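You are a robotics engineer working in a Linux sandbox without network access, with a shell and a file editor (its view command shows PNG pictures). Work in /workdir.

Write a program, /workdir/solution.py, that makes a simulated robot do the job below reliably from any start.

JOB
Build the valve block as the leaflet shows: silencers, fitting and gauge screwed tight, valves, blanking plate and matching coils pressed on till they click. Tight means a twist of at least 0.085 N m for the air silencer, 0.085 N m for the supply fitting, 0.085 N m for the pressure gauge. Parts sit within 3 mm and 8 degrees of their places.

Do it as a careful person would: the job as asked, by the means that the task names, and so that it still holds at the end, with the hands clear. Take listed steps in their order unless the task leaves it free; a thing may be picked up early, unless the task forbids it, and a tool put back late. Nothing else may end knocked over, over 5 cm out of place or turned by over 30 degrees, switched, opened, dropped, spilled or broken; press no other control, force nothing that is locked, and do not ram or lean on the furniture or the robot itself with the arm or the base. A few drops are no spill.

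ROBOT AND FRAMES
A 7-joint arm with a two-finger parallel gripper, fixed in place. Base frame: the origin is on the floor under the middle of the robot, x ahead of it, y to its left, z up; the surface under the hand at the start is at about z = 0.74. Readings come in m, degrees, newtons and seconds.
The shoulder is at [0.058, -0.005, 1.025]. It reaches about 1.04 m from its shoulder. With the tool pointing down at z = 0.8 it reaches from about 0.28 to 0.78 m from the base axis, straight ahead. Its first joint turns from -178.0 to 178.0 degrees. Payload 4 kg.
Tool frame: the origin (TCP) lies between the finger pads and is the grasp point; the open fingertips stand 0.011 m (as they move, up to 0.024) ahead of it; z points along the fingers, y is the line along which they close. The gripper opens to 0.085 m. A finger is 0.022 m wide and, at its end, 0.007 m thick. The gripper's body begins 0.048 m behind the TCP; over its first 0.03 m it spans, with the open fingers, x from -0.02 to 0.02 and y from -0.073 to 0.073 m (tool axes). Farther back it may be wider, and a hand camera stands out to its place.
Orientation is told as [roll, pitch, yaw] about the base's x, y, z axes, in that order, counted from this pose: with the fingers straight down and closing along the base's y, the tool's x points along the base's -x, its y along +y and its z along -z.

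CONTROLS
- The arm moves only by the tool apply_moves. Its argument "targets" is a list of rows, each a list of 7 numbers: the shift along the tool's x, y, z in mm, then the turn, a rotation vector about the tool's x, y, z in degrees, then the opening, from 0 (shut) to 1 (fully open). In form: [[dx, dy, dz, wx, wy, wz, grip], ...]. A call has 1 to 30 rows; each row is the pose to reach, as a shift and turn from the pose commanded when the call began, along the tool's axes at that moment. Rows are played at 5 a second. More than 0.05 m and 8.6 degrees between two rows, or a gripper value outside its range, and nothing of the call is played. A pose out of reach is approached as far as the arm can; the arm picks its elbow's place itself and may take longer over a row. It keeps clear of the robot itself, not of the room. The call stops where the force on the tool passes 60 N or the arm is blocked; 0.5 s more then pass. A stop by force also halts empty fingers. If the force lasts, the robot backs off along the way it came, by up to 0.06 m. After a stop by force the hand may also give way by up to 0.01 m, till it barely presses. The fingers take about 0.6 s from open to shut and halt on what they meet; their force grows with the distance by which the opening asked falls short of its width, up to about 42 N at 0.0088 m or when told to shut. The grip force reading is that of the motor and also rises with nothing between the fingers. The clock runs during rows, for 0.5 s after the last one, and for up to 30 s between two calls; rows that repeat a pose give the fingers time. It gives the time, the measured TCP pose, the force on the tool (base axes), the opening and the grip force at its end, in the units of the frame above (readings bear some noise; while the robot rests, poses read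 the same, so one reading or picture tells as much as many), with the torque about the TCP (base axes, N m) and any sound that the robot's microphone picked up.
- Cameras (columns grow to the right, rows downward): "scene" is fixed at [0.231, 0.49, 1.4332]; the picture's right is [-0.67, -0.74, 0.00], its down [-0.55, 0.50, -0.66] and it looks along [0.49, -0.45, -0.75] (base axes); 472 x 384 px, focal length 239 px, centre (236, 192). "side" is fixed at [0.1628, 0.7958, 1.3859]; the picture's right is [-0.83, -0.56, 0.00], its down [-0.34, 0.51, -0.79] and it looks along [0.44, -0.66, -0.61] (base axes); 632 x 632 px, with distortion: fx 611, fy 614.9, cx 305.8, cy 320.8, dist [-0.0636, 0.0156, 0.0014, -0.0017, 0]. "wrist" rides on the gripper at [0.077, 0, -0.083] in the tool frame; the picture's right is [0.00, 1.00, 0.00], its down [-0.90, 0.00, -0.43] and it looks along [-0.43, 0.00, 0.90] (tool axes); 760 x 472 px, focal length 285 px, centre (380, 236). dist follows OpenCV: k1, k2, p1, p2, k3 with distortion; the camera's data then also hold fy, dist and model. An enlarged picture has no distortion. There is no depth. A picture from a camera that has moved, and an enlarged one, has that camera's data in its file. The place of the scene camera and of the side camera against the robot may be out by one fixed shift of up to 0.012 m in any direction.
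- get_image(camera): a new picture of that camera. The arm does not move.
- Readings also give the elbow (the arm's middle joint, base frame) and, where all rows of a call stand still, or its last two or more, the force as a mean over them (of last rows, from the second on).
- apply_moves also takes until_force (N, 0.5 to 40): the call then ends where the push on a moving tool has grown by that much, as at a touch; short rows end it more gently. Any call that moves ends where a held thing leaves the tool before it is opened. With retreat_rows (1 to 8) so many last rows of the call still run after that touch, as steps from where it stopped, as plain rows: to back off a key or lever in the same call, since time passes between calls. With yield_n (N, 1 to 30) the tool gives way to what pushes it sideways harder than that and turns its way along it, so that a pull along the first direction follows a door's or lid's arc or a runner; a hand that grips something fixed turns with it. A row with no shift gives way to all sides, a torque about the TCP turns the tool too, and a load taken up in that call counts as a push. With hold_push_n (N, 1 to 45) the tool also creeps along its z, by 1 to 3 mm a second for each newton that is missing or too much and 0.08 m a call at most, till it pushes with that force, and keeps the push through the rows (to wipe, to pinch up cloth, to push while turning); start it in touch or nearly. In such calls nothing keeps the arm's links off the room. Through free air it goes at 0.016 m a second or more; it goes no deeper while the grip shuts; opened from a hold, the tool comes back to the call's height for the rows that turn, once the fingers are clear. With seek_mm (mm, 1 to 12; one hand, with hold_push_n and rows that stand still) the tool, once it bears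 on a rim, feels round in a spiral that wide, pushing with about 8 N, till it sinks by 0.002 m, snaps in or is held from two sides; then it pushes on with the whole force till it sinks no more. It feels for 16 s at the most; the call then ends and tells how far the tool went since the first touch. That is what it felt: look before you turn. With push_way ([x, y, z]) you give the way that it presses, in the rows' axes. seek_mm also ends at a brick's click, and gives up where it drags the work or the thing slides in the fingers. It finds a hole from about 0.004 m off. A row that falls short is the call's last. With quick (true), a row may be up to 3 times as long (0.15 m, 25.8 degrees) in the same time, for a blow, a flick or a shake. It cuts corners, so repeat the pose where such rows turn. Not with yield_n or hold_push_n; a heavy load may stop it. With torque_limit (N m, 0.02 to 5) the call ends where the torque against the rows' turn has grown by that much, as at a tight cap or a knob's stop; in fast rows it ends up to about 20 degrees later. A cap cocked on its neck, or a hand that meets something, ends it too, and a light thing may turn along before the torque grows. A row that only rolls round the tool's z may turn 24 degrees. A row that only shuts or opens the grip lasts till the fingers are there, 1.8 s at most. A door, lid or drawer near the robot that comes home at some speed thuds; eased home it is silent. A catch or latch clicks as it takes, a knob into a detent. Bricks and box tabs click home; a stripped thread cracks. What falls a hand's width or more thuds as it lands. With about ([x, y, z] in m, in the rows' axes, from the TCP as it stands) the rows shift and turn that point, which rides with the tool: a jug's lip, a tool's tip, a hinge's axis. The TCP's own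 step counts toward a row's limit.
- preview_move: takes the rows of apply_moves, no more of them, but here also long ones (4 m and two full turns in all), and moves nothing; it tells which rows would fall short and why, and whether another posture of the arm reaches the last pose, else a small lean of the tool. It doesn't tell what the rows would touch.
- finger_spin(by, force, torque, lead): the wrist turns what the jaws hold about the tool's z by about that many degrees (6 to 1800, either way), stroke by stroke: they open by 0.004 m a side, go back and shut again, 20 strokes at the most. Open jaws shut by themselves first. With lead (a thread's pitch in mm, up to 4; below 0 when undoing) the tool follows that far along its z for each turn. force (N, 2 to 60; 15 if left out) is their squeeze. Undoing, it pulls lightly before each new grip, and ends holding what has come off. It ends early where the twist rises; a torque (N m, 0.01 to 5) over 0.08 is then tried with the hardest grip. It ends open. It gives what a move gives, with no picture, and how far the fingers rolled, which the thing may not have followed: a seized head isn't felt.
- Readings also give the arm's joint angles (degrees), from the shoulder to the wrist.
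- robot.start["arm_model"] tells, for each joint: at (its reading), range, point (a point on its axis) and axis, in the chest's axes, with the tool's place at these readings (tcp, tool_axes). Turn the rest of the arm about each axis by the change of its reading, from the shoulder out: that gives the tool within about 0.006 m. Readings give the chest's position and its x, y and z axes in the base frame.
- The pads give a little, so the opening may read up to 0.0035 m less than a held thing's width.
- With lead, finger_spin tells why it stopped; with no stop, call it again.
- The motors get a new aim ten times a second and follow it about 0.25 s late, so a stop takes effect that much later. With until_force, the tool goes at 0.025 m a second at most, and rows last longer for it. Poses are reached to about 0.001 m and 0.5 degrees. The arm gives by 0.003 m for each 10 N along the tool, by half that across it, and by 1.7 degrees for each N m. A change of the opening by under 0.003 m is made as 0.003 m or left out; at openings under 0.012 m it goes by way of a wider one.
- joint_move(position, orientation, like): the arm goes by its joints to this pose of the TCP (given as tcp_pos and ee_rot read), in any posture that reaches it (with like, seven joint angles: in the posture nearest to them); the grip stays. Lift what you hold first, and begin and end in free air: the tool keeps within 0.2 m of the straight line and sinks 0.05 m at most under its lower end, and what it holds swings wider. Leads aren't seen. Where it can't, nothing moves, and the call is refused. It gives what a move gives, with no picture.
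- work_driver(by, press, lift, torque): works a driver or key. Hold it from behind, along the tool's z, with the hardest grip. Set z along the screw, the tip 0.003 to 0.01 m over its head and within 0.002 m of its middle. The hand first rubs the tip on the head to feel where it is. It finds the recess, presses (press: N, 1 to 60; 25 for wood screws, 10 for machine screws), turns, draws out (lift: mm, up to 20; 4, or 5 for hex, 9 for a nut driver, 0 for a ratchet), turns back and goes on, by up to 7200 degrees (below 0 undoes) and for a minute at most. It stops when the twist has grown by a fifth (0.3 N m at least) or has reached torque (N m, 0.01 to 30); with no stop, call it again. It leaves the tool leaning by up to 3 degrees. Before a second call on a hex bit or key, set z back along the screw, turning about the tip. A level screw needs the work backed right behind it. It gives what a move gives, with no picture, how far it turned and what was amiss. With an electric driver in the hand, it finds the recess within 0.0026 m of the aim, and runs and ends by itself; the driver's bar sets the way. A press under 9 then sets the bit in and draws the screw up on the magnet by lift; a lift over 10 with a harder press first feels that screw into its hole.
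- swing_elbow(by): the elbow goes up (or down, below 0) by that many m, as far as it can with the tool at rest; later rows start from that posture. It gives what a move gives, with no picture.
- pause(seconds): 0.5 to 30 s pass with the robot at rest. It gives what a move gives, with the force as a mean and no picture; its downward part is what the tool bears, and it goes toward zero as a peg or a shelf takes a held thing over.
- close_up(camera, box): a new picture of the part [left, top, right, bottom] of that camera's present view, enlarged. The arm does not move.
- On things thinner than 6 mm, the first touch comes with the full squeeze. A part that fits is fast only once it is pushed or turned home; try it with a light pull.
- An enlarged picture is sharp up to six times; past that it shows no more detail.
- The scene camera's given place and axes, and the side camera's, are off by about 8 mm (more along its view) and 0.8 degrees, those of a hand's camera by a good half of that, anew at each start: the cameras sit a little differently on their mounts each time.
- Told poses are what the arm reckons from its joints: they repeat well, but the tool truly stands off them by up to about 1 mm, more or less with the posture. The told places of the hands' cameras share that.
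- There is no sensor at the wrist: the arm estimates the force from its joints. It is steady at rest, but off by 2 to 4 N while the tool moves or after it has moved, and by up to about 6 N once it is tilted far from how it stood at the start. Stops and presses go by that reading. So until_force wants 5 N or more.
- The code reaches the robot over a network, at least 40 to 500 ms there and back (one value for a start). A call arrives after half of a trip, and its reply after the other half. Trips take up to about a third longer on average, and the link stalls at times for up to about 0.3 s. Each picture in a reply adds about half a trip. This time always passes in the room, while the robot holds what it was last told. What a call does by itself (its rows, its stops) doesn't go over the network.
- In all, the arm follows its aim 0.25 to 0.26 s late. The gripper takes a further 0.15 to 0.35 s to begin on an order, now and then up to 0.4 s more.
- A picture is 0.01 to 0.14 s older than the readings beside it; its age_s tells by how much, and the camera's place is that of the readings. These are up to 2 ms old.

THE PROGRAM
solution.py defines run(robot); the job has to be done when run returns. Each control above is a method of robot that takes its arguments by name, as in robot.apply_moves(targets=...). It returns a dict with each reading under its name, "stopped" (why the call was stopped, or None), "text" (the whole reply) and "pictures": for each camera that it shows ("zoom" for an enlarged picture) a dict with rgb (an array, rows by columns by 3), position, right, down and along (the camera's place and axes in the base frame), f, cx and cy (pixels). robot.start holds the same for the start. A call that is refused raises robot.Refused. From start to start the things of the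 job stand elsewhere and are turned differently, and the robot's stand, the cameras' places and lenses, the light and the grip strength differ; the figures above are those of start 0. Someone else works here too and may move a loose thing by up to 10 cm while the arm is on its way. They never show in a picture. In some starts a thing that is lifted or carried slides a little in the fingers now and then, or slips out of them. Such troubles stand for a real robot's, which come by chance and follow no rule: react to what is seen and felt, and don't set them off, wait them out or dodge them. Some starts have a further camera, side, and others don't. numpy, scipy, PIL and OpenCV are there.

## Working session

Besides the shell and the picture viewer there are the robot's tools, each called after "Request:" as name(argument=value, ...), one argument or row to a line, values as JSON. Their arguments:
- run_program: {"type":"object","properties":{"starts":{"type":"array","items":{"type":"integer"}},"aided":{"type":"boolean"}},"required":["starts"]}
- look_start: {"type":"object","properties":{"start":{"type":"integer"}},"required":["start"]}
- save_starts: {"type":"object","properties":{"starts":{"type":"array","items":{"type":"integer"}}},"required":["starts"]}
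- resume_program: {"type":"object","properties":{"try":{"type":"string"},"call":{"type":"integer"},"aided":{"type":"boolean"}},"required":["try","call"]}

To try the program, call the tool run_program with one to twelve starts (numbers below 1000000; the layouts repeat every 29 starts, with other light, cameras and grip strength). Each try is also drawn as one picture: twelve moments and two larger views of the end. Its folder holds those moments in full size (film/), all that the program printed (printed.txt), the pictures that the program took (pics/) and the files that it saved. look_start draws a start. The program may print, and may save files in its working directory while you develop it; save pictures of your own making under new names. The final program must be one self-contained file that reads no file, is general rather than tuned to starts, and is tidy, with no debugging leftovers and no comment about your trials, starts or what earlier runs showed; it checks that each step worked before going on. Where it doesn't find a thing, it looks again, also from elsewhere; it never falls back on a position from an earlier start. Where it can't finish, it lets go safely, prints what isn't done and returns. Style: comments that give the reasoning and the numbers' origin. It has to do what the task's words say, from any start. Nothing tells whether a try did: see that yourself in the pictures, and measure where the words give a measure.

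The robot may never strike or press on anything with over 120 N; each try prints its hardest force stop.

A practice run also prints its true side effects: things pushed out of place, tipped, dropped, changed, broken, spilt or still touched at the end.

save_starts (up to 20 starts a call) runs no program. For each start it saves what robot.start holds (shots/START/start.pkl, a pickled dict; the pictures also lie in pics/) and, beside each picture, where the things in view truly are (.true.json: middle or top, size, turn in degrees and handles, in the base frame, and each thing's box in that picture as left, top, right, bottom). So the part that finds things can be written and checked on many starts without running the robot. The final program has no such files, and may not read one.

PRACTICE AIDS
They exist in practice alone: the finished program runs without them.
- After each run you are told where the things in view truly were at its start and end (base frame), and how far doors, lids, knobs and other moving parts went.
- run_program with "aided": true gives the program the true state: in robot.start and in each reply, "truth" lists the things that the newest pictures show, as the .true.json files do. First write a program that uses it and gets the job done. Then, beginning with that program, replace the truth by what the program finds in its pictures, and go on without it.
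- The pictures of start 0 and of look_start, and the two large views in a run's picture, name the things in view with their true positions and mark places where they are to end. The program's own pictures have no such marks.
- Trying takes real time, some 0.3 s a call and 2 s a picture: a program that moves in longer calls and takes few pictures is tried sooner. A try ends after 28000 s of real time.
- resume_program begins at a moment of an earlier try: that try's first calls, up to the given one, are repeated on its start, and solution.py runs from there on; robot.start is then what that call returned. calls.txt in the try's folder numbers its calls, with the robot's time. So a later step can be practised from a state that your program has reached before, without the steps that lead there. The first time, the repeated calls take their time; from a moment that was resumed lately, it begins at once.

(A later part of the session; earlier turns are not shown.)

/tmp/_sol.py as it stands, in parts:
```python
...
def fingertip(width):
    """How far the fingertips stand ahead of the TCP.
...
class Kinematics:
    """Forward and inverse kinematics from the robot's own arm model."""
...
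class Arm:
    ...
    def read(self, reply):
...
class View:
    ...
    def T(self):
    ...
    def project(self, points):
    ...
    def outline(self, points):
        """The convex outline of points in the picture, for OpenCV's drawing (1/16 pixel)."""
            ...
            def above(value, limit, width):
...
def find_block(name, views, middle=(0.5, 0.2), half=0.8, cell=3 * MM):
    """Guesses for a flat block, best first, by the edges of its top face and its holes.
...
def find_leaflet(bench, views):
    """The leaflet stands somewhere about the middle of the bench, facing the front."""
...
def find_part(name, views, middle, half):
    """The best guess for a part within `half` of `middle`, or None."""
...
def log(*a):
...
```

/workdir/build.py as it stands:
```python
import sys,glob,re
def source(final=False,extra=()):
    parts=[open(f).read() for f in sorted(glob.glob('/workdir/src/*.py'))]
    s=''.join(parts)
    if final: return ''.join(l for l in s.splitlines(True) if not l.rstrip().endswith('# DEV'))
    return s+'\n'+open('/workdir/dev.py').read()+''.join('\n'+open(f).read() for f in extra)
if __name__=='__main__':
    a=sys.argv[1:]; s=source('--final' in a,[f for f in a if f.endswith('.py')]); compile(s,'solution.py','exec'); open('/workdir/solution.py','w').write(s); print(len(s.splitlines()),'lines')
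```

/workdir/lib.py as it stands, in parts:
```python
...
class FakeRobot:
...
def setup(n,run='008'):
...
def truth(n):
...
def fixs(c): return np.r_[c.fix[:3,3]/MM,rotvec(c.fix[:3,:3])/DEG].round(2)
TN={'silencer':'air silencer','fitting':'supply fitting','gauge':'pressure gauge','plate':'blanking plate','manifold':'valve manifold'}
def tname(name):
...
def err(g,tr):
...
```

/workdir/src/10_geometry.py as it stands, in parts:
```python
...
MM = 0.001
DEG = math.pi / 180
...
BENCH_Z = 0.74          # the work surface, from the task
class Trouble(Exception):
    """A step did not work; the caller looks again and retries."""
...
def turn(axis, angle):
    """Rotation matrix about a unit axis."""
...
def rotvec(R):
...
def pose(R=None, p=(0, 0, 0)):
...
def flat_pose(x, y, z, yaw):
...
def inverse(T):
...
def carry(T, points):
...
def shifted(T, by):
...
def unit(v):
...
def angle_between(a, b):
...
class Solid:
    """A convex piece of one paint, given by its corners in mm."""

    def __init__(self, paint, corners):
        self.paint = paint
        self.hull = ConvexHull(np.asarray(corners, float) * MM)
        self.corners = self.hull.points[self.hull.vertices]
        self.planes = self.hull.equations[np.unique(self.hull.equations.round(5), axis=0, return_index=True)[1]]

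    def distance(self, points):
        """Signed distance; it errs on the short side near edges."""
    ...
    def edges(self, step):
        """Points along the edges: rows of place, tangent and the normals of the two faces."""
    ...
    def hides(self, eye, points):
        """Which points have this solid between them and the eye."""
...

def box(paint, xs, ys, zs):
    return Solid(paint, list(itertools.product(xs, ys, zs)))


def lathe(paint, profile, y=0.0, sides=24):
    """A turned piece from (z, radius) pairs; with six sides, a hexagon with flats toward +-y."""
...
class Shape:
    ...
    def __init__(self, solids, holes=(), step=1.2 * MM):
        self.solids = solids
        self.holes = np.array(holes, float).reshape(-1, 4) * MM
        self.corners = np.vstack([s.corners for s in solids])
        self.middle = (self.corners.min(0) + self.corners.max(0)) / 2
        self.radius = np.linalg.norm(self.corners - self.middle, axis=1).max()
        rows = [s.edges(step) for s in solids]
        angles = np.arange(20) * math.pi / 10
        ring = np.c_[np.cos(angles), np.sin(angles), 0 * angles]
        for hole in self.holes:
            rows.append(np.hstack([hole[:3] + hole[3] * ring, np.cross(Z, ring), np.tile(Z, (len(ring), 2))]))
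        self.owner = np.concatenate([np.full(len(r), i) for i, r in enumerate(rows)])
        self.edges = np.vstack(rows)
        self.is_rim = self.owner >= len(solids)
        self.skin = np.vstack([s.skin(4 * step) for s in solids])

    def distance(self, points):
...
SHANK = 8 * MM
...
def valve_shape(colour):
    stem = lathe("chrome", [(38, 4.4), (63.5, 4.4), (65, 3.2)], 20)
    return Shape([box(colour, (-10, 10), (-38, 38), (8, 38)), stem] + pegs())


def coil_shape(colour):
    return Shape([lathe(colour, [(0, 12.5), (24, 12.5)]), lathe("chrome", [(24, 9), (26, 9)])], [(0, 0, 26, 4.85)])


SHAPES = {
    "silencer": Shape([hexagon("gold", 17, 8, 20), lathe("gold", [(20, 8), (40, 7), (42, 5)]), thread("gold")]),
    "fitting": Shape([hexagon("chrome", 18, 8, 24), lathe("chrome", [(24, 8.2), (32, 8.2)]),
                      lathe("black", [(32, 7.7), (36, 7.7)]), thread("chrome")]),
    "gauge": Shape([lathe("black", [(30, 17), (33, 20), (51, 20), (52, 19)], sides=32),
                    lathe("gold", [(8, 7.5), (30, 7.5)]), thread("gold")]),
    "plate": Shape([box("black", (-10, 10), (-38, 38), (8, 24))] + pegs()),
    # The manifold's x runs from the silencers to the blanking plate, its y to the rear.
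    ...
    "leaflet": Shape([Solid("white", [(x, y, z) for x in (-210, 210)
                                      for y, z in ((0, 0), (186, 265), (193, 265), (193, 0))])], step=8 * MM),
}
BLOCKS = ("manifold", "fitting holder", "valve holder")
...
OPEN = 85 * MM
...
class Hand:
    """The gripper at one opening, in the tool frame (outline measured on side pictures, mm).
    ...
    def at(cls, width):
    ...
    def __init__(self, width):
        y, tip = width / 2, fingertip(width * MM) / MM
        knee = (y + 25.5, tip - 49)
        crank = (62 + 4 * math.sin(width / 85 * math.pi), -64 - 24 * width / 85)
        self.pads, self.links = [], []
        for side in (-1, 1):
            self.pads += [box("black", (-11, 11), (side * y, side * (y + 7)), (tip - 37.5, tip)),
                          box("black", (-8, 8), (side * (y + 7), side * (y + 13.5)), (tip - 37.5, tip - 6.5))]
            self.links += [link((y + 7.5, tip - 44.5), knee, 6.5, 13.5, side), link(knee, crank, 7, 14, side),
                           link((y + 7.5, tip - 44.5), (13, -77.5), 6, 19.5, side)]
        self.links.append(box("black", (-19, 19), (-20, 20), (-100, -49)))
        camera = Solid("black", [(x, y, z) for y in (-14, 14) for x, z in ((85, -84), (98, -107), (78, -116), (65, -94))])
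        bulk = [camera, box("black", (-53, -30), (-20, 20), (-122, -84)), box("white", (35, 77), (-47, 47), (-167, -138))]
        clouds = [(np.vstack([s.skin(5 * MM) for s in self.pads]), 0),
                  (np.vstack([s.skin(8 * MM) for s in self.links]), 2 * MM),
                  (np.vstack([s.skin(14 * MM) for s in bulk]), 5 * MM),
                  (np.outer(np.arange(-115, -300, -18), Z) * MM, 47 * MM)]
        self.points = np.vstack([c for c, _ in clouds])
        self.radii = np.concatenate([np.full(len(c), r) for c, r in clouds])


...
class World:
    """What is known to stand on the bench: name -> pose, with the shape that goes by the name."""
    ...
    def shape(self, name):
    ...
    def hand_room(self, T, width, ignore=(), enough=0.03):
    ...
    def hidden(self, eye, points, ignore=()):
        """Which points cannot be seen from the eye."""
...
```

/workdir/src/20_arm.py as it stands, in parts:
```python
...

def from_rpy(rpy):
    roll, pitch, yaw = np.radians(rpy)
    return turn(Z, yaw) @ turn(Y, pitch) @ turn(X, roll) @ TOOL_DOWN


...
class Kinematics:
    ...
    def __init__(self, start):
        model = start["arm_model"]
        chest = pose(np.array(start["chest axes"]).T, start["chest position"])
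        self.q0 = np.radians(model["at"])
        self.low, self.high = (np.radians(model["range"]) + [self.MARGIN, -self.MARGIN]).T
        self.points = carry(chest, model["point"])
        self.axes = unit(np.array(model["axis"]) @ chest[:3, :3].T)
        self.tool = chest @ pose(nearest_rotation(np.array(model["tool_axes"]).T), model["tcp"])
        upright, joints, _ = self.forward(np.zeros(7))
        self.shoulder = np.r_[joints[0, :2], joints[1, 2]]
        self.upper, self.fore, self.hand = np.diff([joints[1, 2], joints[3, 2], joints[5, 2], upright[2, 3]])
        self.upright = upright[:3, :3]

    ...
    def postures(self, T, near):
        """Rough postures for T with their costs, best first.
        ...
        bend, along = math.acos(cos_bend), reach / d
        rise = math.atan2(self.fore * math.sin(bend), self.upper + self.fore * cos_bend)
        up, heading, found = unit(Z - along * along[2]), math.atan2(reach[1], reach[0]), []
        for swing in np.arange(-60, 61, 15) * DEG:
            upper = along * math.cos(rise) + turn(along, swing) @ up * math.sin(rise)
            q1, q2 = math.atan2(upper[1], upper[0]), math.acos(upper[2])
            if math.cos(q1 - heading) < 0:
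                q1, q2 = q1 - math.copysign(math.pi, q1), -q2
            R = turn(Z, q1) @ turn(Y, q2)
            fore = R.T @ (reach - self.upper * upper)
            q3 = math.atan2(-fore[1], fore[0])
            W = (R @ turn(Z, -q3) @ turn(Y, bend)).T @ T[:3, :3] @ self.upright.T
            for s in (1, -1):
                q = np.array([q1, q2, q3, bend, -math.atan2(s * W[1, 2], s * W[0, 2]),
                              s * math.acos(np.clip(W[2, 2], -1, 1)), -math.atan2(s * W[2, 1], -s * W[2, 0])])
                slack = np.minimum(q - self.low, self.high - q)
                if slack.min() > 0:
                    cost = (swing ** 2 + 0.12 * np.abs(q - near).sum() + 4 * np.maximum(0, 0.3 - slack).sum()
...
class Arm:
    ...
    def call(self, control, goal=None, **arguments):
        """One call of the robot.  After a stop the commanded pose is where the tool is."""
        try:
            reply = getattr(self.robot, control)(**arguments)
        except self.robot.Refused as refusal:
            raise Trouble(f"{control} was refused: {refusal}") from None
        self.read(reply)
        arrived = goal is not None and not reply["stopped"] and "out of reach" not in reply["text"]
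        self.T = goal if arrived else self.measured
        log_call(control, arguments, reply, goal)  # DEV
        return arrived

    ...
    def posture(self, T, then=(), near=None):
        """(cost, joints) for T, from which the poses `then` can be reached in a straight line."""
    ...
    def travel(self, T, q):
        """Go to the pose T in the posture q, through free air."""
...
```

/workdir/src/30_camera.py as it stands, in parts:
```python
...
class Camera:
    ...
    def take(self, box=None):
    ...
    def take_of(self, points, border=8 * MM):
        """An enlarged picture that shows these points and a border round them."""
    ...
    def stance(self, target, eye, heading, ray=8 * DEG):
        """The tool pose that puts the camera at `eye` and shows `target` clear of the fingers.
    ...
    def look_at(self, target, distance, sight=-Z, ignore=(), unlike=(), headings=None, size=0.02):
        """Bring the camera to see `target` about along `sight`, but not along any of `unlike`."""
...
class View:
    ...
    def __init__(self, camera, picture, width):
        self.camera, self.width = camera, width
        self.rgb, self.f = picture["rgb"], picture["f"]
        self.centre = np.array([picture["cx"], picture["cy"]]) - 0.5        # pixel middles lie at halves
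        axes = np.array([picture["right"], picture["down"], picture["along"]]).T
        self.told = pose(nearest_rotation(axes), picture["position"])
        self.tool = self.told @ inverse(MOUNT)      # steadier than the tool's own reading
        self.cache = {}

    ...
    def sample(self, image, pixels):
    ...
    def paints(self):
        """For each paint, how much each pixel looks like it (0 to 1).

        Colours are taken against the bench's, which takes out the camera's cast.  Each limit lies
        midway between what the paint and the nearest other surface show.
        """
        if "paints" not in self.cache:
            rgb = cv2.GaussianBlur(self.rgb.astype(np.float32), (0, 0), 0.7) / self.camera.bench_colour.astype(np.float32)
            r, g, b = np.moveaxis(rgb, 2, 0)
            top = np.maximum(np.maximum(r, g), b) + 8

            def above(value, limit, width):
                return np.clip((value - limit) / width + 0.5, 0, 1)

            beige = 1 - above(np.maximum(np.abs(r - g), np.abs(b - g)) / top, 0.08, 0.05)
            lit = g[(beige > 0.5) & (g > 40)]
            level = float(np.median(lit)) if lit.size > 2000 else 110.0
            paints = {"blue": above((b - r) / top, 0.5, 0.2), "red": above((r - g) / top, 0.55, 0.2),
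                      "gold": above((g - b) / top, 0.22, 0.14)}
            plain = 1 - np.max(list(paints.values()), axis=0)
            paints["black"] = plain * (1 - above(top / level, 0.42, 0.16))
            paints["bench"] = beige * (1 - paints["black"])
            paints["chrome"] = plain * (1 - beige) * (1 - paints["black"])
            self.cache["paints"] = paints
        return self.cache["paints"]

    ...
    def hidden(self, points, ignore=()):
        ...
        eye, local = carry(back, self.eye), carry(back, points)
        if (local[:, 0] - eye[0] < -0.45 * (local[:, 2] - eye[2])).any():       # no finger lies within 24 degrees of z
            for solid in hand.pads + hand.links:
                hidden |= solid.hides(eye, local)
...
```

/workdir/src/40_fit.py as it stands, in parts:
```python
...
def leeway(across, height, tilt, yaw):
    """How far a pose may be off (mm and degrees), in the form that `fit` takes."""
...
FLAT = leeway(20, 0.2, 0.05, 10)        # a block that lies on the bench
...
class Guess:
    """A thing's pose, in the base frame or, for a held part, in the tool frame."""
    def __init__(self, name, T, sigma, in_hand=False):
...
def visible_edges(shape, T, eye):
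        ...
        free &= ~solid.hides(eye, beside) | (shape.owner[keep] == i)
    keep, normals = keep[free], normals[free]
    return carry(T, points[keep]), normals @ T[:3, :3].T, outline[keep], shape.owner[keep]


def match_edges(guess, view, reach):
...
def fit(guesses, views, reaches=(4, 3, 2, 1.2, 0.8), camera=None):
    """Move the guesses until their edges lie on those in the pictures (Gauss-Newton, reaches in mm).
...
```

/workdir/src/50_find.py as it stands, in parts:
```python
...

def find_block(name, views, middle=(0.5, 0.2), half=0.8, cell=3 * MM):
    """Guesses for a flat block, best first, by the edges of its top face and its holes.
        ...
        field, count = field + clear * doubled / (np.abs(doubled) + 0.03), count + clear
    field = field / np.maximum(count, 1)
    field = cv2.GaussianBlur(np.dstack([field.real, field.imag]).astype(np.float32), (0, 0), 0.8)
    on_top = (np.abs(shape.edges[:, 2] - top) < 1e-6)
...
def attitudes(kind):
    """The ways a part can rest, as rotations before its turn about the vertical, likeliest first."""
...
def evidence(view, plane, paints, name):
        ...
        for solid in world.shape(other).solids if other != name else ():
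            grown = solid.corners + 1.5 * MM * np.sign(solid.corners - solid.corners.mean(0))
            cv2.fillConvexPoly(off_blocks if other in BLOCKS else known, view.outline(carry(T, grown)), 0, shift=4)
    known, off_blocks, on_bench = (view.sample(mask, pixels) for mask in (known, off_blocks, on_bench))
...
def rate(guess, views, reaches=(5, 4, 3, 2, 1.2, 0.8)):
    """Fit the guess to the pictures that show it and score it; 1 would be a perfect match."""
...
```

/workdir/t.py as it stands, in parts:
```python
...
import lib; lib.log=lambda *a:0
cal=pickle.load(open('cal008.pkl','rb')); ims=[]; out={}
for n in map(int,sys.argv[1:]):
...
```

View /workdir/v/a.png

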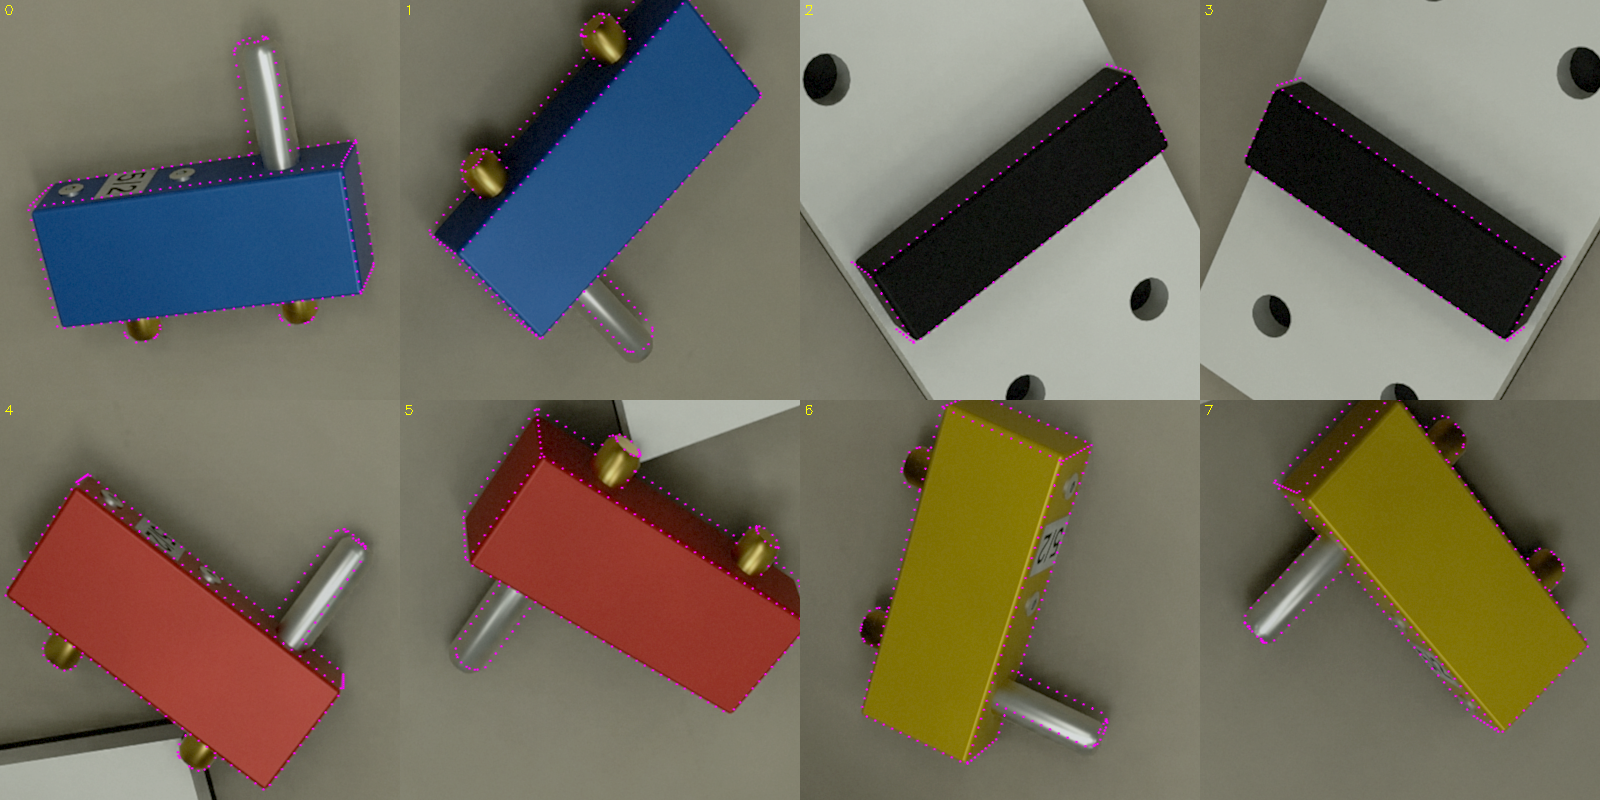

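```bash
cd /workdir && python3 - <<'EOF'
s=open('src/10_geometry.py').read()
s=s.replace('''    def __init__(self, paint, corners):
        self.paint = paint
''','''    def __init__(self, paint, corners, rounding=0.0):
        self.paint, self.rounding = paint, rounding * MM
''')
s=s.replace('''def box(paint, xs, ys, zs):
    return Solid(paint, list(itertools.product(xs, ys, zs)))''','''def box(paint, xs, ys, zs, rounding=0.0):
    return Solid(paint, list(itertools.product(xs, ys, zs)), rounding)''')
s=s.replace('''        self.is_rim = self.owner >= len(solids)
''','''        self.is_rim = self.owner >= len(solids)
        self.rounding = np.array([s.rounding for s in solids] + [0] * len(self.holes))[self.owner, None]
''')
s=s.replace('(-38, 38), (8, 38))','(-38, 38), (8, 38), 1.2)').replace('(-38, 38), (8, 24))','(-38, 38), (8, 24), 1.2)')
open('src/10_geometry.py','w').write(s)
s=open('src/40_fit.py').read()
s=s.replace('''    keep, normals = keep[free], normals[free]
    return carry(T, points[keep]),''','''    keep, normals = keep[free], normals[free]
    corner = (a + b)[keep]
    points = points[keep] + shape.rounding[keep] * (np.where(outline[keep, None], normals, unit(corner)) - corner)
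    return carry(T, points),''')
open('src/40_fit.py','w').write(s)
EOF
cat > t2.py <<'EOF'
from lib import *
import lib; lib.log=lambda *a:0
cal=pickle.load(open('cal008.pkl','rb')); data={}
for n in (0,3,5,10,12,21):
    w,a,c,V=setup(n); c.fix=cal[n][0]; c.bench_colour=np.array([{3:1.1,21:1.11}.get(n,1.03),1,{0:.78,3:.77,21:.76}.get(n,.82)])
    w.poses=dict(cal[n][1]); wide=V[0:21:7]
    b=find_block('bench',wide,half=1.3,cell=8*MM)[0][1]; fit([b],wide,(15,10,6,4)); w.bench=b.T if b.T[:2,1]@b.T[:2,3]>0 else b.T@flat_pose(0,0,0,math.pi)
    w.poses['leaflet']=find_leaflet(w.bench,wide).T
    tr=truth(n); k=0; G={}
    for t in sorted(tr,key=lambda t:'valve' not in t['name']):
        names=[q for q in SHAPES if tname(q)==t['name'] and q not in BLOCKS]
        if not names: continue
        name=names[0]
        if name=='silencer': k+=1; name+=f' {k}'
        m=np.array(t['centre']); vs=sorted(V[26:],key=lambda v:np.linalg.norm(v.project(m)-[380,236]))[:2]
        g=find_part(name,vs,m,.03)
        if g is None: print(n,name,'none'); continue
        w.poses[name]=g.T; print(n,name,round(g.score,2),round(g.support,2),err(g,tr)); G[name]=([V.index(v) for v in vs],t)
    pickle.dump((w.bench,w.poses,c.bench_colour,G),open(f'close008_{n}.pkl','wb'))
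EOF
python3 t2.py | awk '{printf "%s%s", $0, (NR%2?" | ":"\n")}'
```

```text
0 blue valve 0.77 0.84 ([0.3, -1.2, -0.8], 90, 90) | 0 red valve 0.82 0.89 ([0.6, -1.1, -1.1], 102, 102)
0 yellow valve 0.81 0.87 ([0.6, -1.3, -1.8], 90, 90) | 0 silencer 1 0.94 0.97 ([0.4, -1.7, -1.7], 93, 94)
0 silencer 2 0.93 0.97 ([1.1, -1.8, -1.0], 93, 94) | 0 fitting 0.62 0.86 ([0.1, -1.3, -1.9], 89, 90)
0 gauge 0.82 0.93 ([1.0, -1.1, -1.7], 90, 90) | 0 plate 0.92 1.0 ([0.3, -1.4, -2.3], 1, 0)
0 blue coil 0.72 0.96 ([0.2, -1.4, -0.9], 0, 0) | 0 red coil 0.76 0.97 ([-0.1, -1.5, -0.9], 0, 0)
0 yellow coil 0.83 0.96 ([0.3, -1.1, -0.8], 1, 0) | 3 blue valve 0.69 0.82 ([-0.3, -1.1, -1.2], 2, 0)
3 red valve 0.66 0.86 ([-0.9, 0.4, -0.3], 2, 0) | 3 yellow valve 0.83 0.89 ([-0.1, -1.0, -0.4], 90, 90)
3 silencer 1 0.95 0.98 ([0.8, -1.7, -0.6], 93, 94) | 3 silencer 2 0.93 0.97 ([0.3, -1.6, -0.5], 93, 94)
3 fitting 0.54 0.8 ([0.4, -0.8, -0.5], 91, 90) | 3 gauge 0.79 0.93 ([0.4, -1.4, -1.7], 90, 90)
3 plate 0.79 0.77 ([-0.9, -0.1, 0.5], 3, 0) | 3 blue coil 0.84 0.98 ([-0.8, -0.7, -0.0], 0, 0)
3 red coil 0.77 0.98 ([-0.8, -0.7, -0.1], 0, 0) | 3 yellow coil 0.83 0.99 ([-0.4, -1.1, -2.0], 179, 0)
5 blue valve 0.79 0.83 ([-0.6, 0.2, 0.2], 79, 79) | 5 red valve 0.79 0.95 ([-0.5, -0.6, -3.0], 89, 90)
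5 yellow valve 0.83 0.9 ([-1.0, 0.4, -0.4], 79, 78) | 5 silencer 1 0.94 0.96 ([-0.9, -0.2, 0.0], 93, 94)
5 silencer 2 0.96 0.99 ([-0.7, 0.2, 0.3], 93, 94) | 5 fitting 0.64 0.84 ([-0.7, 0.3, -1.2], 90, 90)
5 gauge 0.82 0.98 ([-1.1, -0.1, -0.7], 91, 90) | 5 plate 0.89 0.97 ([-0.7, 0.7, -0.5], 3, 0)
5 blue coil 0.69 0.96 ([-0.9, -0.0, -0.0], 0, 0) | 5 red coil 0.74 0.94 ([-0.3, 0.7, -0.2], 0, 0)
5 yellow coil 0.82 1.0 ([-1.1, 0.6, -2.0], 180, 0) | 10 blue valve 0.8 0.86 ([-0.9, -1.9, -0.9], 90, 90)
10 red valve 0.78 0.86 ([-0.9, -1.2, -0.6], 73, 73) | 10 yellow valve 0.88 0.95 ([-0.2, -2.6, -1.1], 91, 90)
10 silencer 1 0.94 0.97 ([0.0, -2.7, 0.4], 94, 94) | 10 silencer 2 0.94 0.97 ([0.1, -2.2, -1.0], 93, 94)
10 fitting 0.61 0.9 ([-0.6, -2.2, 0.0], 90, 90) | 10 gauge 0.79 0.89 ([-0.6, -2.4, -0.4], 91, 90)
10 plate 0.88 0.98 ([-1.3, -0.8, 1.0], 1, 0) | 10 blue coil 0.71 0.93 ([-1.2, -1.6, 0.1], 1, 0)
10 red coil 0.71 0.96 ([-0.8, -1.6, -0.1], 0, 0) | 10 yellow coil 0.82 0.94 ([-0.0, -2.4, -0.7], 0, 0)
12 blue valve 0.76 0.75 ([-0.4, -0.1, -1.2], 92, 90) | 12 red valve 0.79 0.88 ([-1.0, 0.0, -1.5], 90, 90)
12 yellow valve 0.82 0.88 ([-0.5, 0.0, -1.6], 78, 78) | 12 silencer 1 0.89 0.89 ([-0.5, -0.1, -1.2], 93, 94)
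12 silencer 2 0.93 0.97 ([-0.3, -0.4, -1.3], 92, 94) | 12 fitting 0.59 0.82 ([-0.8, -0.6, -0.2], 90, 90)
12 gauge 0.82 0.94 ([0.0, -0.5, -0.6], 90, 90) | 12 plate 0.67 0.91 ([-0.8, 0.3, -0.3], 3, 0)
12 blue coil 0.78 0.93 ([-0.5, 0.5, -0.8], 0, 0) | 12 red coil 0.77 0.95 ([-1.3, 0.2, -0.1], 0, 0)
12 yellow coil 0.82 0.97 ([-0.3, 1.0, 0.3], 0, 0) | 21 blue valve 0.79 0.89 ([0.5, -0.9, -0.6], 90, 90)
21 red valve 0.82 0.88 ([0.2, -0.4, 0.0], 90, 90) | 21 yellow valve 0.78 0.87 ([-0.7, -0.3, -0.6], 52, 51)
21 silencer 1 0.92 0.96 ([-0.3, -1.4, -0.1], 92, 94) | 21 silencer 2 0.93 0.97 ([-0.6, -0.8, -0.6], 93, 94)
21 fitting 0.69 0.96 ([0.1, -0.7, -1.2], 90, 90) | 21 gauge 0.74 0.88 ([0.5, -0.2, -1.2], 90, 90)
21 plate 0.91 0.99 ([-0.3, -1.1, -0.7], 2, 0) | 21 blue coil 0.77 1.0 ([0.3, -0.8, -2.5], 180, 0)
21 red coil 0.75 0.96 ([-0.7, -0.9, 0.2], 0, 0) | 21 yellow coil 0.82 1.0 ([0.0, -0.7, -2.3], 179, 0)
```

```bash
cd /workdir
python3 - <<'EOF'
s=open('src/10_geometry.py').read()
s=s.replace('''lathe("chrome", [(24, 9), (26, 9)])]''','''lathe("plain", [(24, 9), (26, 9)])]''')
s=s.replace('''(193, 265), (193, 0))])], step=8 * MM)''','''(193, 265), (193, 0))])], step=8 * MM)''')
open('src/10_geometry.py','w').write(s)

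s=open('src/50_find.py').read()
s=s.replace('''            grown = solid.corners + 1.5 * MM * np.sign(solid.corners - solid.corners.mean(0))
''','''            grown = solid.corners + 0.05 * world.shape(other).radius * np.sign(solid.corners - solid.corners.mean(0))
''')
open('src/50_find.py','w').write(s)

s=open('src/20_arm.py').read()
s=s.replace('''

def from_rpy''','''MAST = np.array([-0.06, 0.165])             # the post on the robot's own stand, as the wrist pictures show it


def from_rpy''',1)
s=s.replace('''            R = turn(Z, q1) @ turn(Y, q2)
''','''            elbow, post = self.upper * upper[:2], MAST - self.shoulder[:2]
            if np.linalg.norm(post - elbow * np.clip(post @ elbow / (elbow @ elbow + 1e-9), 0, 1)) < 0.115:
                continue
            R = turn(Z, q1) @ turn(Y, q2)
''')
s=s.replace('''            raise Trouble(f"{control} was refused: {refusal}") from None''','''            log("REFUSED", control, {k: v for k, v in arguments.items() if k != "targets"}, refusal)  # DEV
            raise Trouble(f"{control} was refused: {refusal}") from None''')
open('src/20_arm.py','w').write(s)

s=open('src/30_camera.py').read()
s=s.replace('''            plain = 1 - np.max(list(paints.values()), axis=0)
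''','''            plain = paints["plain"] = 1 - np.max(list(paints.values()), axis=0)
''')
s=s.replace('''        self.camera, self.width = camera, width
''','''        self.camera, self.width = camera, width
        self.held, self.hold = camera.arm.held, camera.arm.hold
''')
s=s.replace('''        if (local[:, 0]''','''        if self.held and self.held not in ignore:
            for solid in self.camera.world.shape(self.held).solids:
                hidden |= solid.hides(carry(inverse(self.hold), eye), carry(inverse(self.hold), local))
        if (local[:, 0]''')
open('src/30_camera.py','w').write(s)
EOF
cat > src/60_scene.py <<'EOF'


# ---------------------------------------------------------------- keeping the world up to date

# In the order in which they are searched for: what is found no longer confuses the smaller ones.
PARTS = ("blue valve", "red valve", "yellow valve", "plate", "gauge", "blue coil", "red coil", "yellow coil",
         "silencer 1", "silencer 2", "fitting")


def good_enough(guess):
    """True matches score 0.7 to 0.95, the mirroring fitting from 0.5; stray ones stay under 0.45."""
    return guess is not None and guess.score > (0.47 if guess.name == "fitting" else 0.55)


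class Scene:
    """Finds the things on the bench with the wrist camera and writes them into the world."""

    def __init__(self, camera):
        self.camera, self.arm, self.world = camera, camera.arm, camera.world

    def survey(self):
        """Find the bench and what is on it, and the camera's true seat."""
        # Until the bench is known, keep above anything that may stand on it.
        self.world.fences = [(box("black", (-2000, 2000), (-2000, 2000), (0, 270)), flat_pose(0, 0, BENCH_Z, 0))]
        wide = []
        for azimuths in ((-20, 15, 50), (75, 0, -50)):
            for azimuth in np.radians(azimuths):
                out = np.array([math.cos(azimuth), math.sin(azimuth), 0])
                T = self.camera.stance(0.72 * out + BENCH_Z * Z, 0.45 * out + 1.33 * Z, azimuth)
                self.arm.travel(T, self.arm.posture(T)[1])
                wide.append(self.camera.take())
            score, bench = find_block("bench", wide, half=1.3, cell=8 * MM)[0]
            if score > 0.4:     # the bench gives 0.5 to 0.6, anything else under 0.35
                break
        else:
            raise Trouble("the bench was not found")
        self.set_bench(bench, wide)
        blocks = [find_block(name, wide, bench.T[:2, 3], 0.65, within=self.world.on_bench)[0][1] for name in BLOCKS]
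        fit(blocks, wide, (10, 7, 5, 4))
        self.world.poses.update({g.name: g.T for g in blocks})
        self.world.poses["leaflet"] = find_leaflet(self.world.bench, wide).T
        views = self.scan()
        self.calibrate(blocks, wide + views)
        self.set_bench(bench, wide)
        self.world.poses["leaflet"] = find_leaflet(self.world.bench, wide).T
        self.search(PARTS, views)
        # The partition stands right behind the bench, the packing table with its tall things at its right end.
        self.world.fences = [(box("black", (-1500, 1500), (250, 400), (0, 1500)), self.world.bench),
                             (box("black", (600, 1500), (-450, 400), (0, 90)), self.world.bench),
                             (box("black", (620, 1500), (50, 400), (0, 280)), self.world.bench)]

    def set_bench(self, bench, views):
        fit([bench], views, (15, 10, 6, 4))
        faces_robot = bench.T[:2, 1] @ bench.T[:2, 3] > 0
        self.world.bench = bench.T if faces_robot else bench.T @ flat_pose(0, 0, 0, math.pi)
        front = carry(self.world.bench, [(x, y, 0) for x in np.arange(-0.5, 0.5, 0.01) for y in np.arange(-0.23, 0, 0.01)])
        colours = np.vstack([v.sample(v.rgb, v.project(front[~v.hidden(front)])[None])[0] for v in views
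                             if not v.hidden(front).all()]) + 1.0
        self.camera.bench_colour = np.median(colours / colours[:, 1:2], axis=0)

    def scan(self, lean=22 * DEG):
        """Pictures of the whole bench: each third from the left and from the right."""
        bench, views = self.world.bench, []
        along = math.atan2(bench[1, 0], bench[0, 0])
        for side in (-1, 1):
            for x in np.array([-0.35, 0, 0.35]) * side:
                sight = bench[:3, :3] @ unit(np.array([-side * math.tan(lean), 0.25, -1]))
                try:
                    self.camera.look_at(carry(bench, (x, -0.03 if x else -0.1, 0)), 0.55, sight,
                                        headings=along + math.pi / 2 - side * np.radians([90, 60, 30]))
                except Trouble:
                    continue
                for ys in ((-0.25, 0.06), (0, 0.25)) if x else ((-0.25, 0.06),):
                    views.append(self.camera.take_of(carry(bench, list(itertools.product((x - 0.21, x + 0.21), ys, [0]))), 0))
        return views

    def calibrate(self, blocks, views):
        """Fit the camera's seat to the three blocks, seen with the hand turned many ways."""
        manifold = blocks[0]
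        sights = []
        for heading in np.radians([-100, 0, 100]) + math.atan2(manifold.T[1, 3], manifold.T[0, 3]):
            try:
                sights.append(self.camera.look_at(self.world.middle("manifold"), 0.4, unlike=sights, headings=[heading]))
                views.append(self.camera.take_of(carry(manifold.T, manifold.shape.corners)))
            except Trouble:
                pass
        fit(blocks, views, (12, 8, 6, 4, 3, 2), self.camera)
        # Only the holes tell the manifold's two ends apart.
        ways = [Guess("manifold", manifold.T @ flat_pose(0, 0, 0, yaw), FLAT) for yaw in (0, math.pi)]
        for way in ways:
            fit([way], views, (2, 1.2, 0.8))
        blocks[0] = max(ways, key=lambda g: g.support)
        fit(blocks, views, (2, 1.2, 0.8, 0.8), self.camera)
        log("calibrated", np.r_[self.camera.fix[:3, 3] / MM, rotvec(self.camera.fix[:3, :3]) / DEG].round(2), [round(g.support, 2) for g in ways + blocks])  # DEV
        self.world.poses.update({g.name: g.T for g in blocks})

    def search(self, names, views):
        for name in names:
            guess = find_part(name, views, self.world.bench[:2, 3], 0.6)
            if guess and guess.score > 0.4:
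                self.world.poses[name] = guess.T

    def views_of(self, spot, half, count=2, ignore=(), distance=0.3):
        """Enlarged pictures of a spot from directions that differ by some 35 degrees."""
        sights, views = [], []
        for _ in range(count):
            sights.append(self.camera.look_at(spot, distance, ignore=ignore, unlike=sights))
            views.append(self.camera.take_of(spot + half * np.array([X, -X, Y, -Y])))
        return views

    def locate(self, name):
        """Look closely at a part; where it is not in its place, look round that and then everywhere."""
        shape, world = self.world.shape(name), self.world
        for reach in (0.025, 0.16, None, 0.025):
            if reach is None:
                self.search([name], self.scan())
            elif name in world.poses:
                spot = world.middle(name)
                views = self.views_of(spot, shape.radius + reach, ignore=[name], distance=0.3 + reach)
                guess = find_part(name, views, spot, reach)
                if good_enough(guess):
                    world.poses[name] = settled(guess, views).T
                    return
                del world.poses[name]
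                world.poses.update({name: pose(None, spot - shape.middle)} if reach < 0.1 else {})
        raise Trouble(f"the {name} was not found")


def settled(guess, views):
    """A part that is within a few degrees and mm of resting plainly on the bench is taken to do so."""
    R, shape = guess.T[:3, :3], guess.shape
    kind = World.kind(guess.name)
    for attitude in attitudes(kind)[:3]:
        up = attitude[2]
        if shape.radius < 0.04:     # a round part rests the same however it is rolled
            up = np.r_[unit(R[2, :2]) * np.hypot(*up[:2]), up[2]]
        if angle_between(R[2], up) < 5 * DEG:
            level = R @ turn(unit(np.cross(up, R[2])), angle_between(up, R[2]))
            middle = carry(guess.T, shape.middle)
            height = BENCH_Z - ((shape.corners - shape.middle) @ attitude[2]).min()
            if abs(middle[2] - height) < 3.5 * MM:
                resting = Guess(guess.name, pose(level, np.r_[middle[:2], height] - level @ shape.middle), leeway(20, 0.2, 0.3, 20))
                if rate(resting, views, (2, 1.2, 0.8)).score > guess.score - 0.12:
                    return resting
    return guess
EOF
python3 - <<'EOF'
s=open('/workdir/src/50_find.py').read()
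s=s.replace("half=0.8, cell=3 * MM):","half=0.8, cell=3 * MM, within=None):")
s=s.replace('''    field = field / np.maximum(count, 1)
''','''    field = field / np.maximum(count, 1) * (within(plane) if within else 1)
''')
open('/workdir/src/50_find.py','w').write(s)
EOF
```

```text
(no output)
```

```bash
cd /workdir && python3 - <<'EOF'
s=open('src/60_scene.py').read()
s=s.replace('''                del world.poses[name]
                world.poses.update({name: pose(None, spot - shape.middle)} if reach < 0.1 else {})
''','')
open('src/60_scene.py','w').write(s)
EOF
cat > t2.py <<'EOF'
from lib import *
r=FakeRobot(0); k=Kinematics(r.start); print(k.upper,k.fore,k.hand,k.shoulder)
for n in range(29):
    tr=truth(n); m=[t for t in tr if 'manifold' in t['name']][0]
    T=flat_pose(*m['centre'][:2],.74,m['yaw']*DEG)@flat_pose(0,.0015,0,0)
    def d(x,y,tip,w): 
        p=carry(T,np.array([x,y,tip])*MM)+Z*(fingertip(w*MM)+k.hand); return np.linalg.norm(p-k.shoulder)
    ds=[d(-110,26,32+13+4,17),d(-110,-26,32+13+4,17),d(-60,26,32+34+4,40),d(107,0,32+11+4,20),d(67,20,32+57+7+4,25),d(-13,20,32+57+7+4,25)]
    print(n,m['yaw'],(np.array(ds)/MM).round().astype(int).tolist(),end=' | ' if n%2==0 else '\n')
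EOF
python3 t2.py
```

```text
0.42078926625408286 0.31426958957067175 0.30950001090173007 [ 0.06   -0.0001  1.0248]
0 46.0 [502, 530, 549, 704, 670, 599] | 1 85.0 [608, 659, 619, 692, 668, 642]
2 -100.0 [683, 636, 669, 606, 640, 656] | 3 -90.0 [637, 587, 632, 604, 629, 628]
4 -93.0 [687, 642, 669, 596, 633, 654] | 5 -44.0 [671, 622, 661, 613, 644, 652]
6 -87.0 [671, 623, 658, 604, 636, 648] | 7 -90.0 [690, 643, 676, 616, 650, 664]
8 -92.0 [668, 621, 654, 595, 628, 642] | 9 -78.0 [532, 486, 518, 460, 494, 507]
10 -89.0 [726, 676, 720, 686, 712, 715] | 11 -89.0 [705, 660, 688, 615, 651, 672]
12 -91.0 [726, 687, 698, 588, 634, 673] | 13 -92.0 [677, 630, 661, 594, 629, 647]
14 -90.0 [577, 527, 571, 543, 569, 568] | 15 -92.0 [654, 611, 633, 550, 590, 615]
16 -87.0 [728, 680, 715, 657, 690, 703] | 17 -45.0 [553, 503, 566, 601, 610, 581]
18 -91.0 [698, 649, 688, 641, 671, 679] | 19 -85.0 [687, 637, 681, 646, 673, 675]
20 -89.0 [610, 564, 595, 530, 565, 582] | 21 -95.0 [670, 626, 649, 565, 605, 631]
22 -88.0 [644, 594, 637, 602, 630, 632] | 23 -85.0 [680, 632, 666, 609, 642, 655]
24 -85.0 [731, 681, 729, 707, 731, 727] | 25 -86.0 [726, 675, 724, 706, 729, 723]
26 -90.0 [653, 606, 641, 586, 618, 630] | 27 -89.0 [685, 634, 682, 658, 682, 679]
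28 -90.0 [718, 671, 703, 638, 672, 689] | 
```

```bash
cd /workdir && python3 - <<'EOF'
s=open('src/20_arm.py').read()
s=s.replace('''        self.points = carry(chest''','''        self.low[3] -= 5 * DEG      # the farthest holes need the elbow almost straight
        self.points = carry(chest''')
open('src/20_arm.py','w').write(s)
s=open('src/10_geometry.py').read()
s=s.replace('''        clouds = [(np.vstack([s.skin(5 * MM) for s in self.pads]), 0),''','''        clouds = [(np.vstack([s.skin(8 * MM) for s in self.pads] + [s.edges(2.5 * MM)[:, :3] for s in self.pads]), 0),''')
open('src/10_geometry.py','w').write(s)
EOF
cat > src/70_plan.py <<'EOF'


# ---------------------------------------------------------------- planning grasps and places

THREADED = ("silencer", "fitting", "gauge")

# The leaflet: each part with its place on the manifold (x, y in mm), in the order of its steps.
STATIONS = {"blue": -13, "red": 27, "yellow": 67}
STEPS = ([("silencer 1", -110, 26), ("silencer 2", -110, -26), ("fitting", -60, -26), ("gauge", -60, 26)]
         + [(colour + " valve", x, 0) for colour, x in STATIONS.items()] + [("plate", 107, 0)]
         + [(colour + " coil", x, 20) for colour, x in STATIONS.items()])

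# Round parts: width, and how far up the part the pads' middle bears from above and from the side (mm).
ROUND_GRIPS = {"silencer": (16, 32, 32), "fitting": (18, 23, 26), "gauge": (40, 44, 42), "coil": (25, 17, 17)}


def family(name):
    return World.kind(name).split()[-1]


class Grasp:
    """The tool's pose in a part's frame.  `lean` is the angle between the fingers and the part's axis."""

    def __init__(self, tip, approach, closing, width, lean, cost):
        self.width, self.lean, self.cost = width * MM, lean * DEG, cost
        self.tool = pose(np.c_[np.cross(closing, approach), closing, approach], tip * MM - approach * fingertip(self.width))
        self.opening = min(OPEN, self.width + 12 * MM)


def grasps(name, T):
    """All the ways to take a part that lies at T, leaving out those that come from below."""
    R, kind = T[:3, :3], family(name)
    if kind in ROUND_GRIPS:
        width, from_above, from_side = ROUND_GRIPS[kind]
        if abs(R[2, 2]) > 0.95:
            ways = [(turn(Z, a * DEG) @ Y, width) for a in range(0, 180, 30 if kind != "fitting" else 60)]
        else:
            ways = [(unit(np.cross(Z, R[2])), width)]
        spot = np.zeros(3)
    else:
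        from_above = from_side = 27 if kind == "valve" else 21
        ways = [(X, 20), (Y, 76)]
        spot = np.array([0, -5.0 * (kind == "valve"), 0])      # off the middle, away from the stem
    for closing, width in ways:
        for lean in (0, 15, 30, 38, 45, 52, 60, 75, 90, 105, 120, 135, 150, 180):
            for sign in (1, -1) if 0 < lean < 180 else (1,):
                approach = turn(closing, sign * lean * DEG) @ -Z
                if approach @ R[2] > -0.5:
                    continue
                across = unit(approach * [1, 1, 0]) if 0 < lean < 180 else 0 * X
                middle = spot + Z * (from_side if lean else from_above) - 10 * math.cos(lean * DEG) * Z
                for depth in (6, 3, 0.5, -1.5) if 0 < lean < 180 else (6,):
                    for flip in (1, -1):
                        cost = 0.05 * (6 - depth) + 0.004 * lean + 0.6 * (1 + approach @ R[2]) + 0.2 * (width > 70)
                        yield Grasp(middle + across * depth, approach, flip * closing, width, lean, cost)
    if kind in ("valve", "plate") and abs(R[2, 0]) > 0.8:       # lying flat, also by top and bottom between the pegs
        height, approach = (30 if kind == "valve" else 16), -X * np.sign(R[2, 0])
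        for flip in (1, -1):
            yield Grasp(Z * (8 + height / 2) + approach * 6 - Y * 2, approach, flip * Z, height, 90, 0.7)


class Move:
    """One pick and place, with the postures for both."""

    def __init__(self, cost, grasp, pick, place, destination, purpose):
        self.cost, self.grasp, self.pick, self.place = cost, grasp, pick, place
        self.destination, self.purpose = destination, purpose


class Planner:
    BACK = 45 * MM      # the straight way in and out along the fingers
    HOVER = 16 * MM     # the straight way down to a place

    def __init__(self, arm):
        self.arm, self.world = arm, arm.world

    def room(self, name, T, grasp):
        """The least gap round the fingers, open and shut, and on their way in, with the part at T."""
        world, tool = self.world, T @ grasp.tool
        room = world.hand_room(tool, grasp.width, [name], 0.008)
        for back in (0, 0.012, 0.028, self.BACK):
            if room > 1.5 * MM:
                room = min(room, world.hand_room(shifted(tool, -back * tool[:3, 2]), grasp.opening, [name], 0.008))
        return room

    def stand(self, name, T, grasp, near=None, rise=HOVER):
        """(cost, posture) for holding the part at T with this grasp, or None where there is no room or reach."""
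        tool = T @ grasp.tool
        if not self.arm.kin.postures(tool, self.arm.q):
            return None
        room = self.room(name, T, grasp)
        if room < 1.5 * MM:
            return None
        found = self.arm.posture(tool, [shifted(tool, rise * Z), tool, shifted(tool, -0.02 * tool[:3, 2])], near)
        return found and (0.5 * found[0] + 120 * (0.008 - room), found[1])

    def picks(self, name, wanted=lambda grasp: True):
        """(cost, grasp, posture) for taking the part from where it is, best first."""
        T, shape, found = self.world.poses[name], self.world.shape(name), []
        for grasp in grasps(name, T):
            hand = Hand.at(grasp.opening)
            if wanted(grasp) and (shape.distance(carry(grasp.tool, hand.points)) - hand.radii).min() > 1.5 * MM:
                stand = self.stand(name, T, grasp)
                if stand:
                    found.append((grasp.cost + stand[0], grasp, stand[1]))
        return sorted(found, key=lambda f: f[0])

    def vacant(self, name, T, ignore, need=2 * MM):
        """Whether the part has room at T and on its way down there."""
        skin = carry(T, self.world.shape(name).skin)
        return self.world.room(np.vstack([skin, skin + self.HOVER * Z]), 0, [name, *ignore], floor=False) > need

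    def best(self, name, picks, destinations, purpose, check=lambda move: True):
        """The cheapest move to one of the (cost, pose) destinations that passes `check`."""
        pairs = []
        for (pick_cost, grasp, pick), (place_cost, T) in itertools.product(picks[:24], destinations):
            tool = T @ grasp.tool
            rough = self.arm.kin.postures(tool, pick) if tool[2, 2] < -0.5 else []
            if rough:
                pairs.append((pick_cost + place_cost + 0.5 * rough[0][0], pick_cost + place_cost, grasp, pick, T))
        best = None
        for least, cost, grasp, pick, T in sorted(pairs, key=lambda p: p[0])[:300]:
            if best and least > best.cost - 0.1:
                break
            stand = self.stand(name, T, grasp, pick)
            if stand and (best is None or cost + stand[0] < best.cost):
                move = Move(cost + stand[0], grasp, pick, stand[1], T, purpose)
                best = move if check(move) else best
        return best

    def turned(self, name, T):
        """A place with all the turns about its axis that make no difference to the part."""
        step = {"valve": 360, "plate": 180}.get(family(name), 30)
        return [T @ flat_pose(0, 0, 0, a * DEG) for a in range(0, 360, step)]

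    def to_goal(self, name, goal):
        """Straight from where the part is to its place; screws and coils have to be held from above."""
        picks = self.picks(name, lambda grasp: grasp.lean == 0)
        return self.best(name, picks, [(0, T) for T in self.turned(name, goal)], "fit")

    def leads_on(self, name, move, *next_steps):
        """Whether one of the next steps could be planned after this move."""
        before = self.world.poses[name]
        self.world.poses[name] = move.destination
        possible = any(step() for step in next_steps)
        self.world.poses[name] = before
        return possible

    def to_holder(self, name, goal, picks):
        """Stand the part in its holder, where it can be taken from above."""
        if family(name) == "coil":
            return None
        block = "fitting holder" if family(name) in THREADED else "valve holder"
        holes = SHAPES[block].holes[:, :3]
        seats = holes if family(name) in THREADED else (holes[::2] + holes[1::2]) / 2
        destinations = []
        for seat in seats:
            T = self.world.poses[block] @ pose(None, seat - SHANK * Z)
            if self.vacant(name, T, [block]):
                probe = Move(0, None, None, None, T, None)
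                flips = self.turned(name, T) + [T @ flat_pose(0, 0, 0, math.pi)] * (family(name) == "valve")
                if self.leads_on(name, probe, lambda: self.to_goal(name, goal)):
                    destinations += [(0, U) for U in flips]
        return self.best(name, picks, destinations, "holder")
EOF
cat > t2.py <<'EOF'
from lib import *
import lib; lib.log=lambda *a:0
for n in map(int,sys.argv[1:]):
    w,a,c,V=setup(n); w.bench,w.poses,c.bench_colour,G=pickle.load(open(f'close008_{n}.pkl','rb'))
    for k in PARTS:
        T=w.poses[k]; low=carry(T,w.shape(k).corners)[:,2].min()
        if low<.7405: w.poses[k]=shifted(T,Z*(.74-low))
    P=Planner(a)
    for name,x,y in STEPS:
        goal=w.poses['manifold']@pose(None,np.array([x,y,32-8+38*('coil' in name)])*MM)
        t=time.time(); picks=P.picks(name); t1=time.time()-t
        m=P.to_goal(name,goal) or P.to_holder(name,goal,picks)
        print(n,name,len(picks),m and (m.purpose,round(m.cost,2),round(m.grasp.lean/DEG),(m.pick/DEG).round().astype(int).tolist(),(m.place/DEG).round().astype(int).tolist()),round(t1,1),round(time.time()-t,1))
        w.poses[name]=goal
EOF
python3 t2.py 0 3 10
```

```text
0 silencer 1 26 ('holder', np.float64(1.96), 60, [58, 57, 18, 80, 28, 36, -93], [59, 62, 0, 93, -76, -50, -151]) 0.5 1.0
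0 silencer 2 6 None 0.2 0.6
0 fitting 26 None 0.5 1.1
0 gauge 24 None 0.5 1.0
0 blue valve 2 None 0.2 0.5
0 red valve 0 None 0.1 0.2
0 yellow valve 0 None 0.1 0.2
0 plate 0 None 0.5 1.0
0 blue coil 408 ('fit', np.float64(0.48), 0, [-7, 46, 0, 94, 0, 40, -122], [19, 48, 0, 74, 0, 58, -124]) 4.5 4.8
0 red coil 311 ('fit', np.float64(0.53), 0, [3, 43, 0, 100, 1, 37, -116], [21, 53, 0, 64, 0, 64, -125]) 3.6 3.9
0 yellow coil 296 ('fit', np.float64(0.51), 0, [2, 48, 0, 88, 0, 44, -120], [23, 58, 0, 52, 0, 70, -127]) 4.5 4.8
3 silencer 1 0 None 0.2 1.5
3 silencer 2 16 ('holder', np.float64(1.96), 60, [17, 57, 0, 79, -51, 25, -99], [5, 58, 0, 111, 61, -54, -12]) 0.3 1.7
3 fitting 4 None 0.3 2.6
3 gauge 40 ('holder', np.float64(1.04), 52, [42, 67, 16, 59, 26, 32, -70], [62, 66, 16, 67, 36, 72, 53]) 0.4 2.0
3 blue valve 58 ('fit', np.float64(0.9), 0, [-16, 52, 0, 74, 2, 55, 59], [3, 51, 0, 74, 0, 56, -3]) 0.7 0.8
3 red valve 86 None 0.9 1.1
3 yellow valve 2 None 0.1 0.3
3 plate 123 ('fit', np.float64(1.18), 0, [-10, 42, 0, 104, -4, 36, -25], [-9, 53, 0, 71, 0, 55, -82]) 1.3 1.4
3 blue coil 341 ('fit', np.float64(0.45), 0, [-42, 58, 0, 64, 0, 57, -133], [3, 52, 0, 65, 0, 63, -123]) 2.9 3.1
3 red coil 184 None 1.9 2.0
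3 yellow coil 0 None 0.6 0.7
10 silencer 1 29 ('holder', np.float64(1.89), 60, [37, 56, 18, 84, 27, 45, -111], [-9, 70, -16, 70, -55, 59, -50]) 0.5 1.5
10 silencer 2 24 None 0.3 1.3
10 fitting 30 ('holder', np.float64(2.32), 60, [7, 71, 0, 42, -3, 97, -5], [18, 59, 0, 108, 14, -47, -4]) 0.4 2.5
10 gauge 63 ('holder', np.float64(0.94), 60, [16, 57, 0, 77, 37, 57, -121], [26, 61, -17, 99, -51, -54, -150]) 0.8 2.0
10 blue valve 2 None 0.1 0.3
10 red valve 0 None 0.1 0.3
10 yellow valve 2 None 0.1 0.3
10 plate 32 None 0.4 1.2
10 blue coil 409 ('fit', np.float64(0.55), 0, [2, 49, 20, 89, -20, 47, -133], [6, 67, 0, 31, 0, 82, -125]) 4.3 4.6
10 red coil 345 ('fit', np.float64(0.53), 0, [-24, 53, 0, 75, 0, 52, -122], [2, 67, 0, 33, 0, 81, -122]) 3.5 3.8
10 yellow coil 400 ('fit', np.float64(0.54), 0, [-18, 50, 0, 84, 0, 46, -132], [-1, 66, 0, 33, 0, 81, -118]) 3.6 3.8
```

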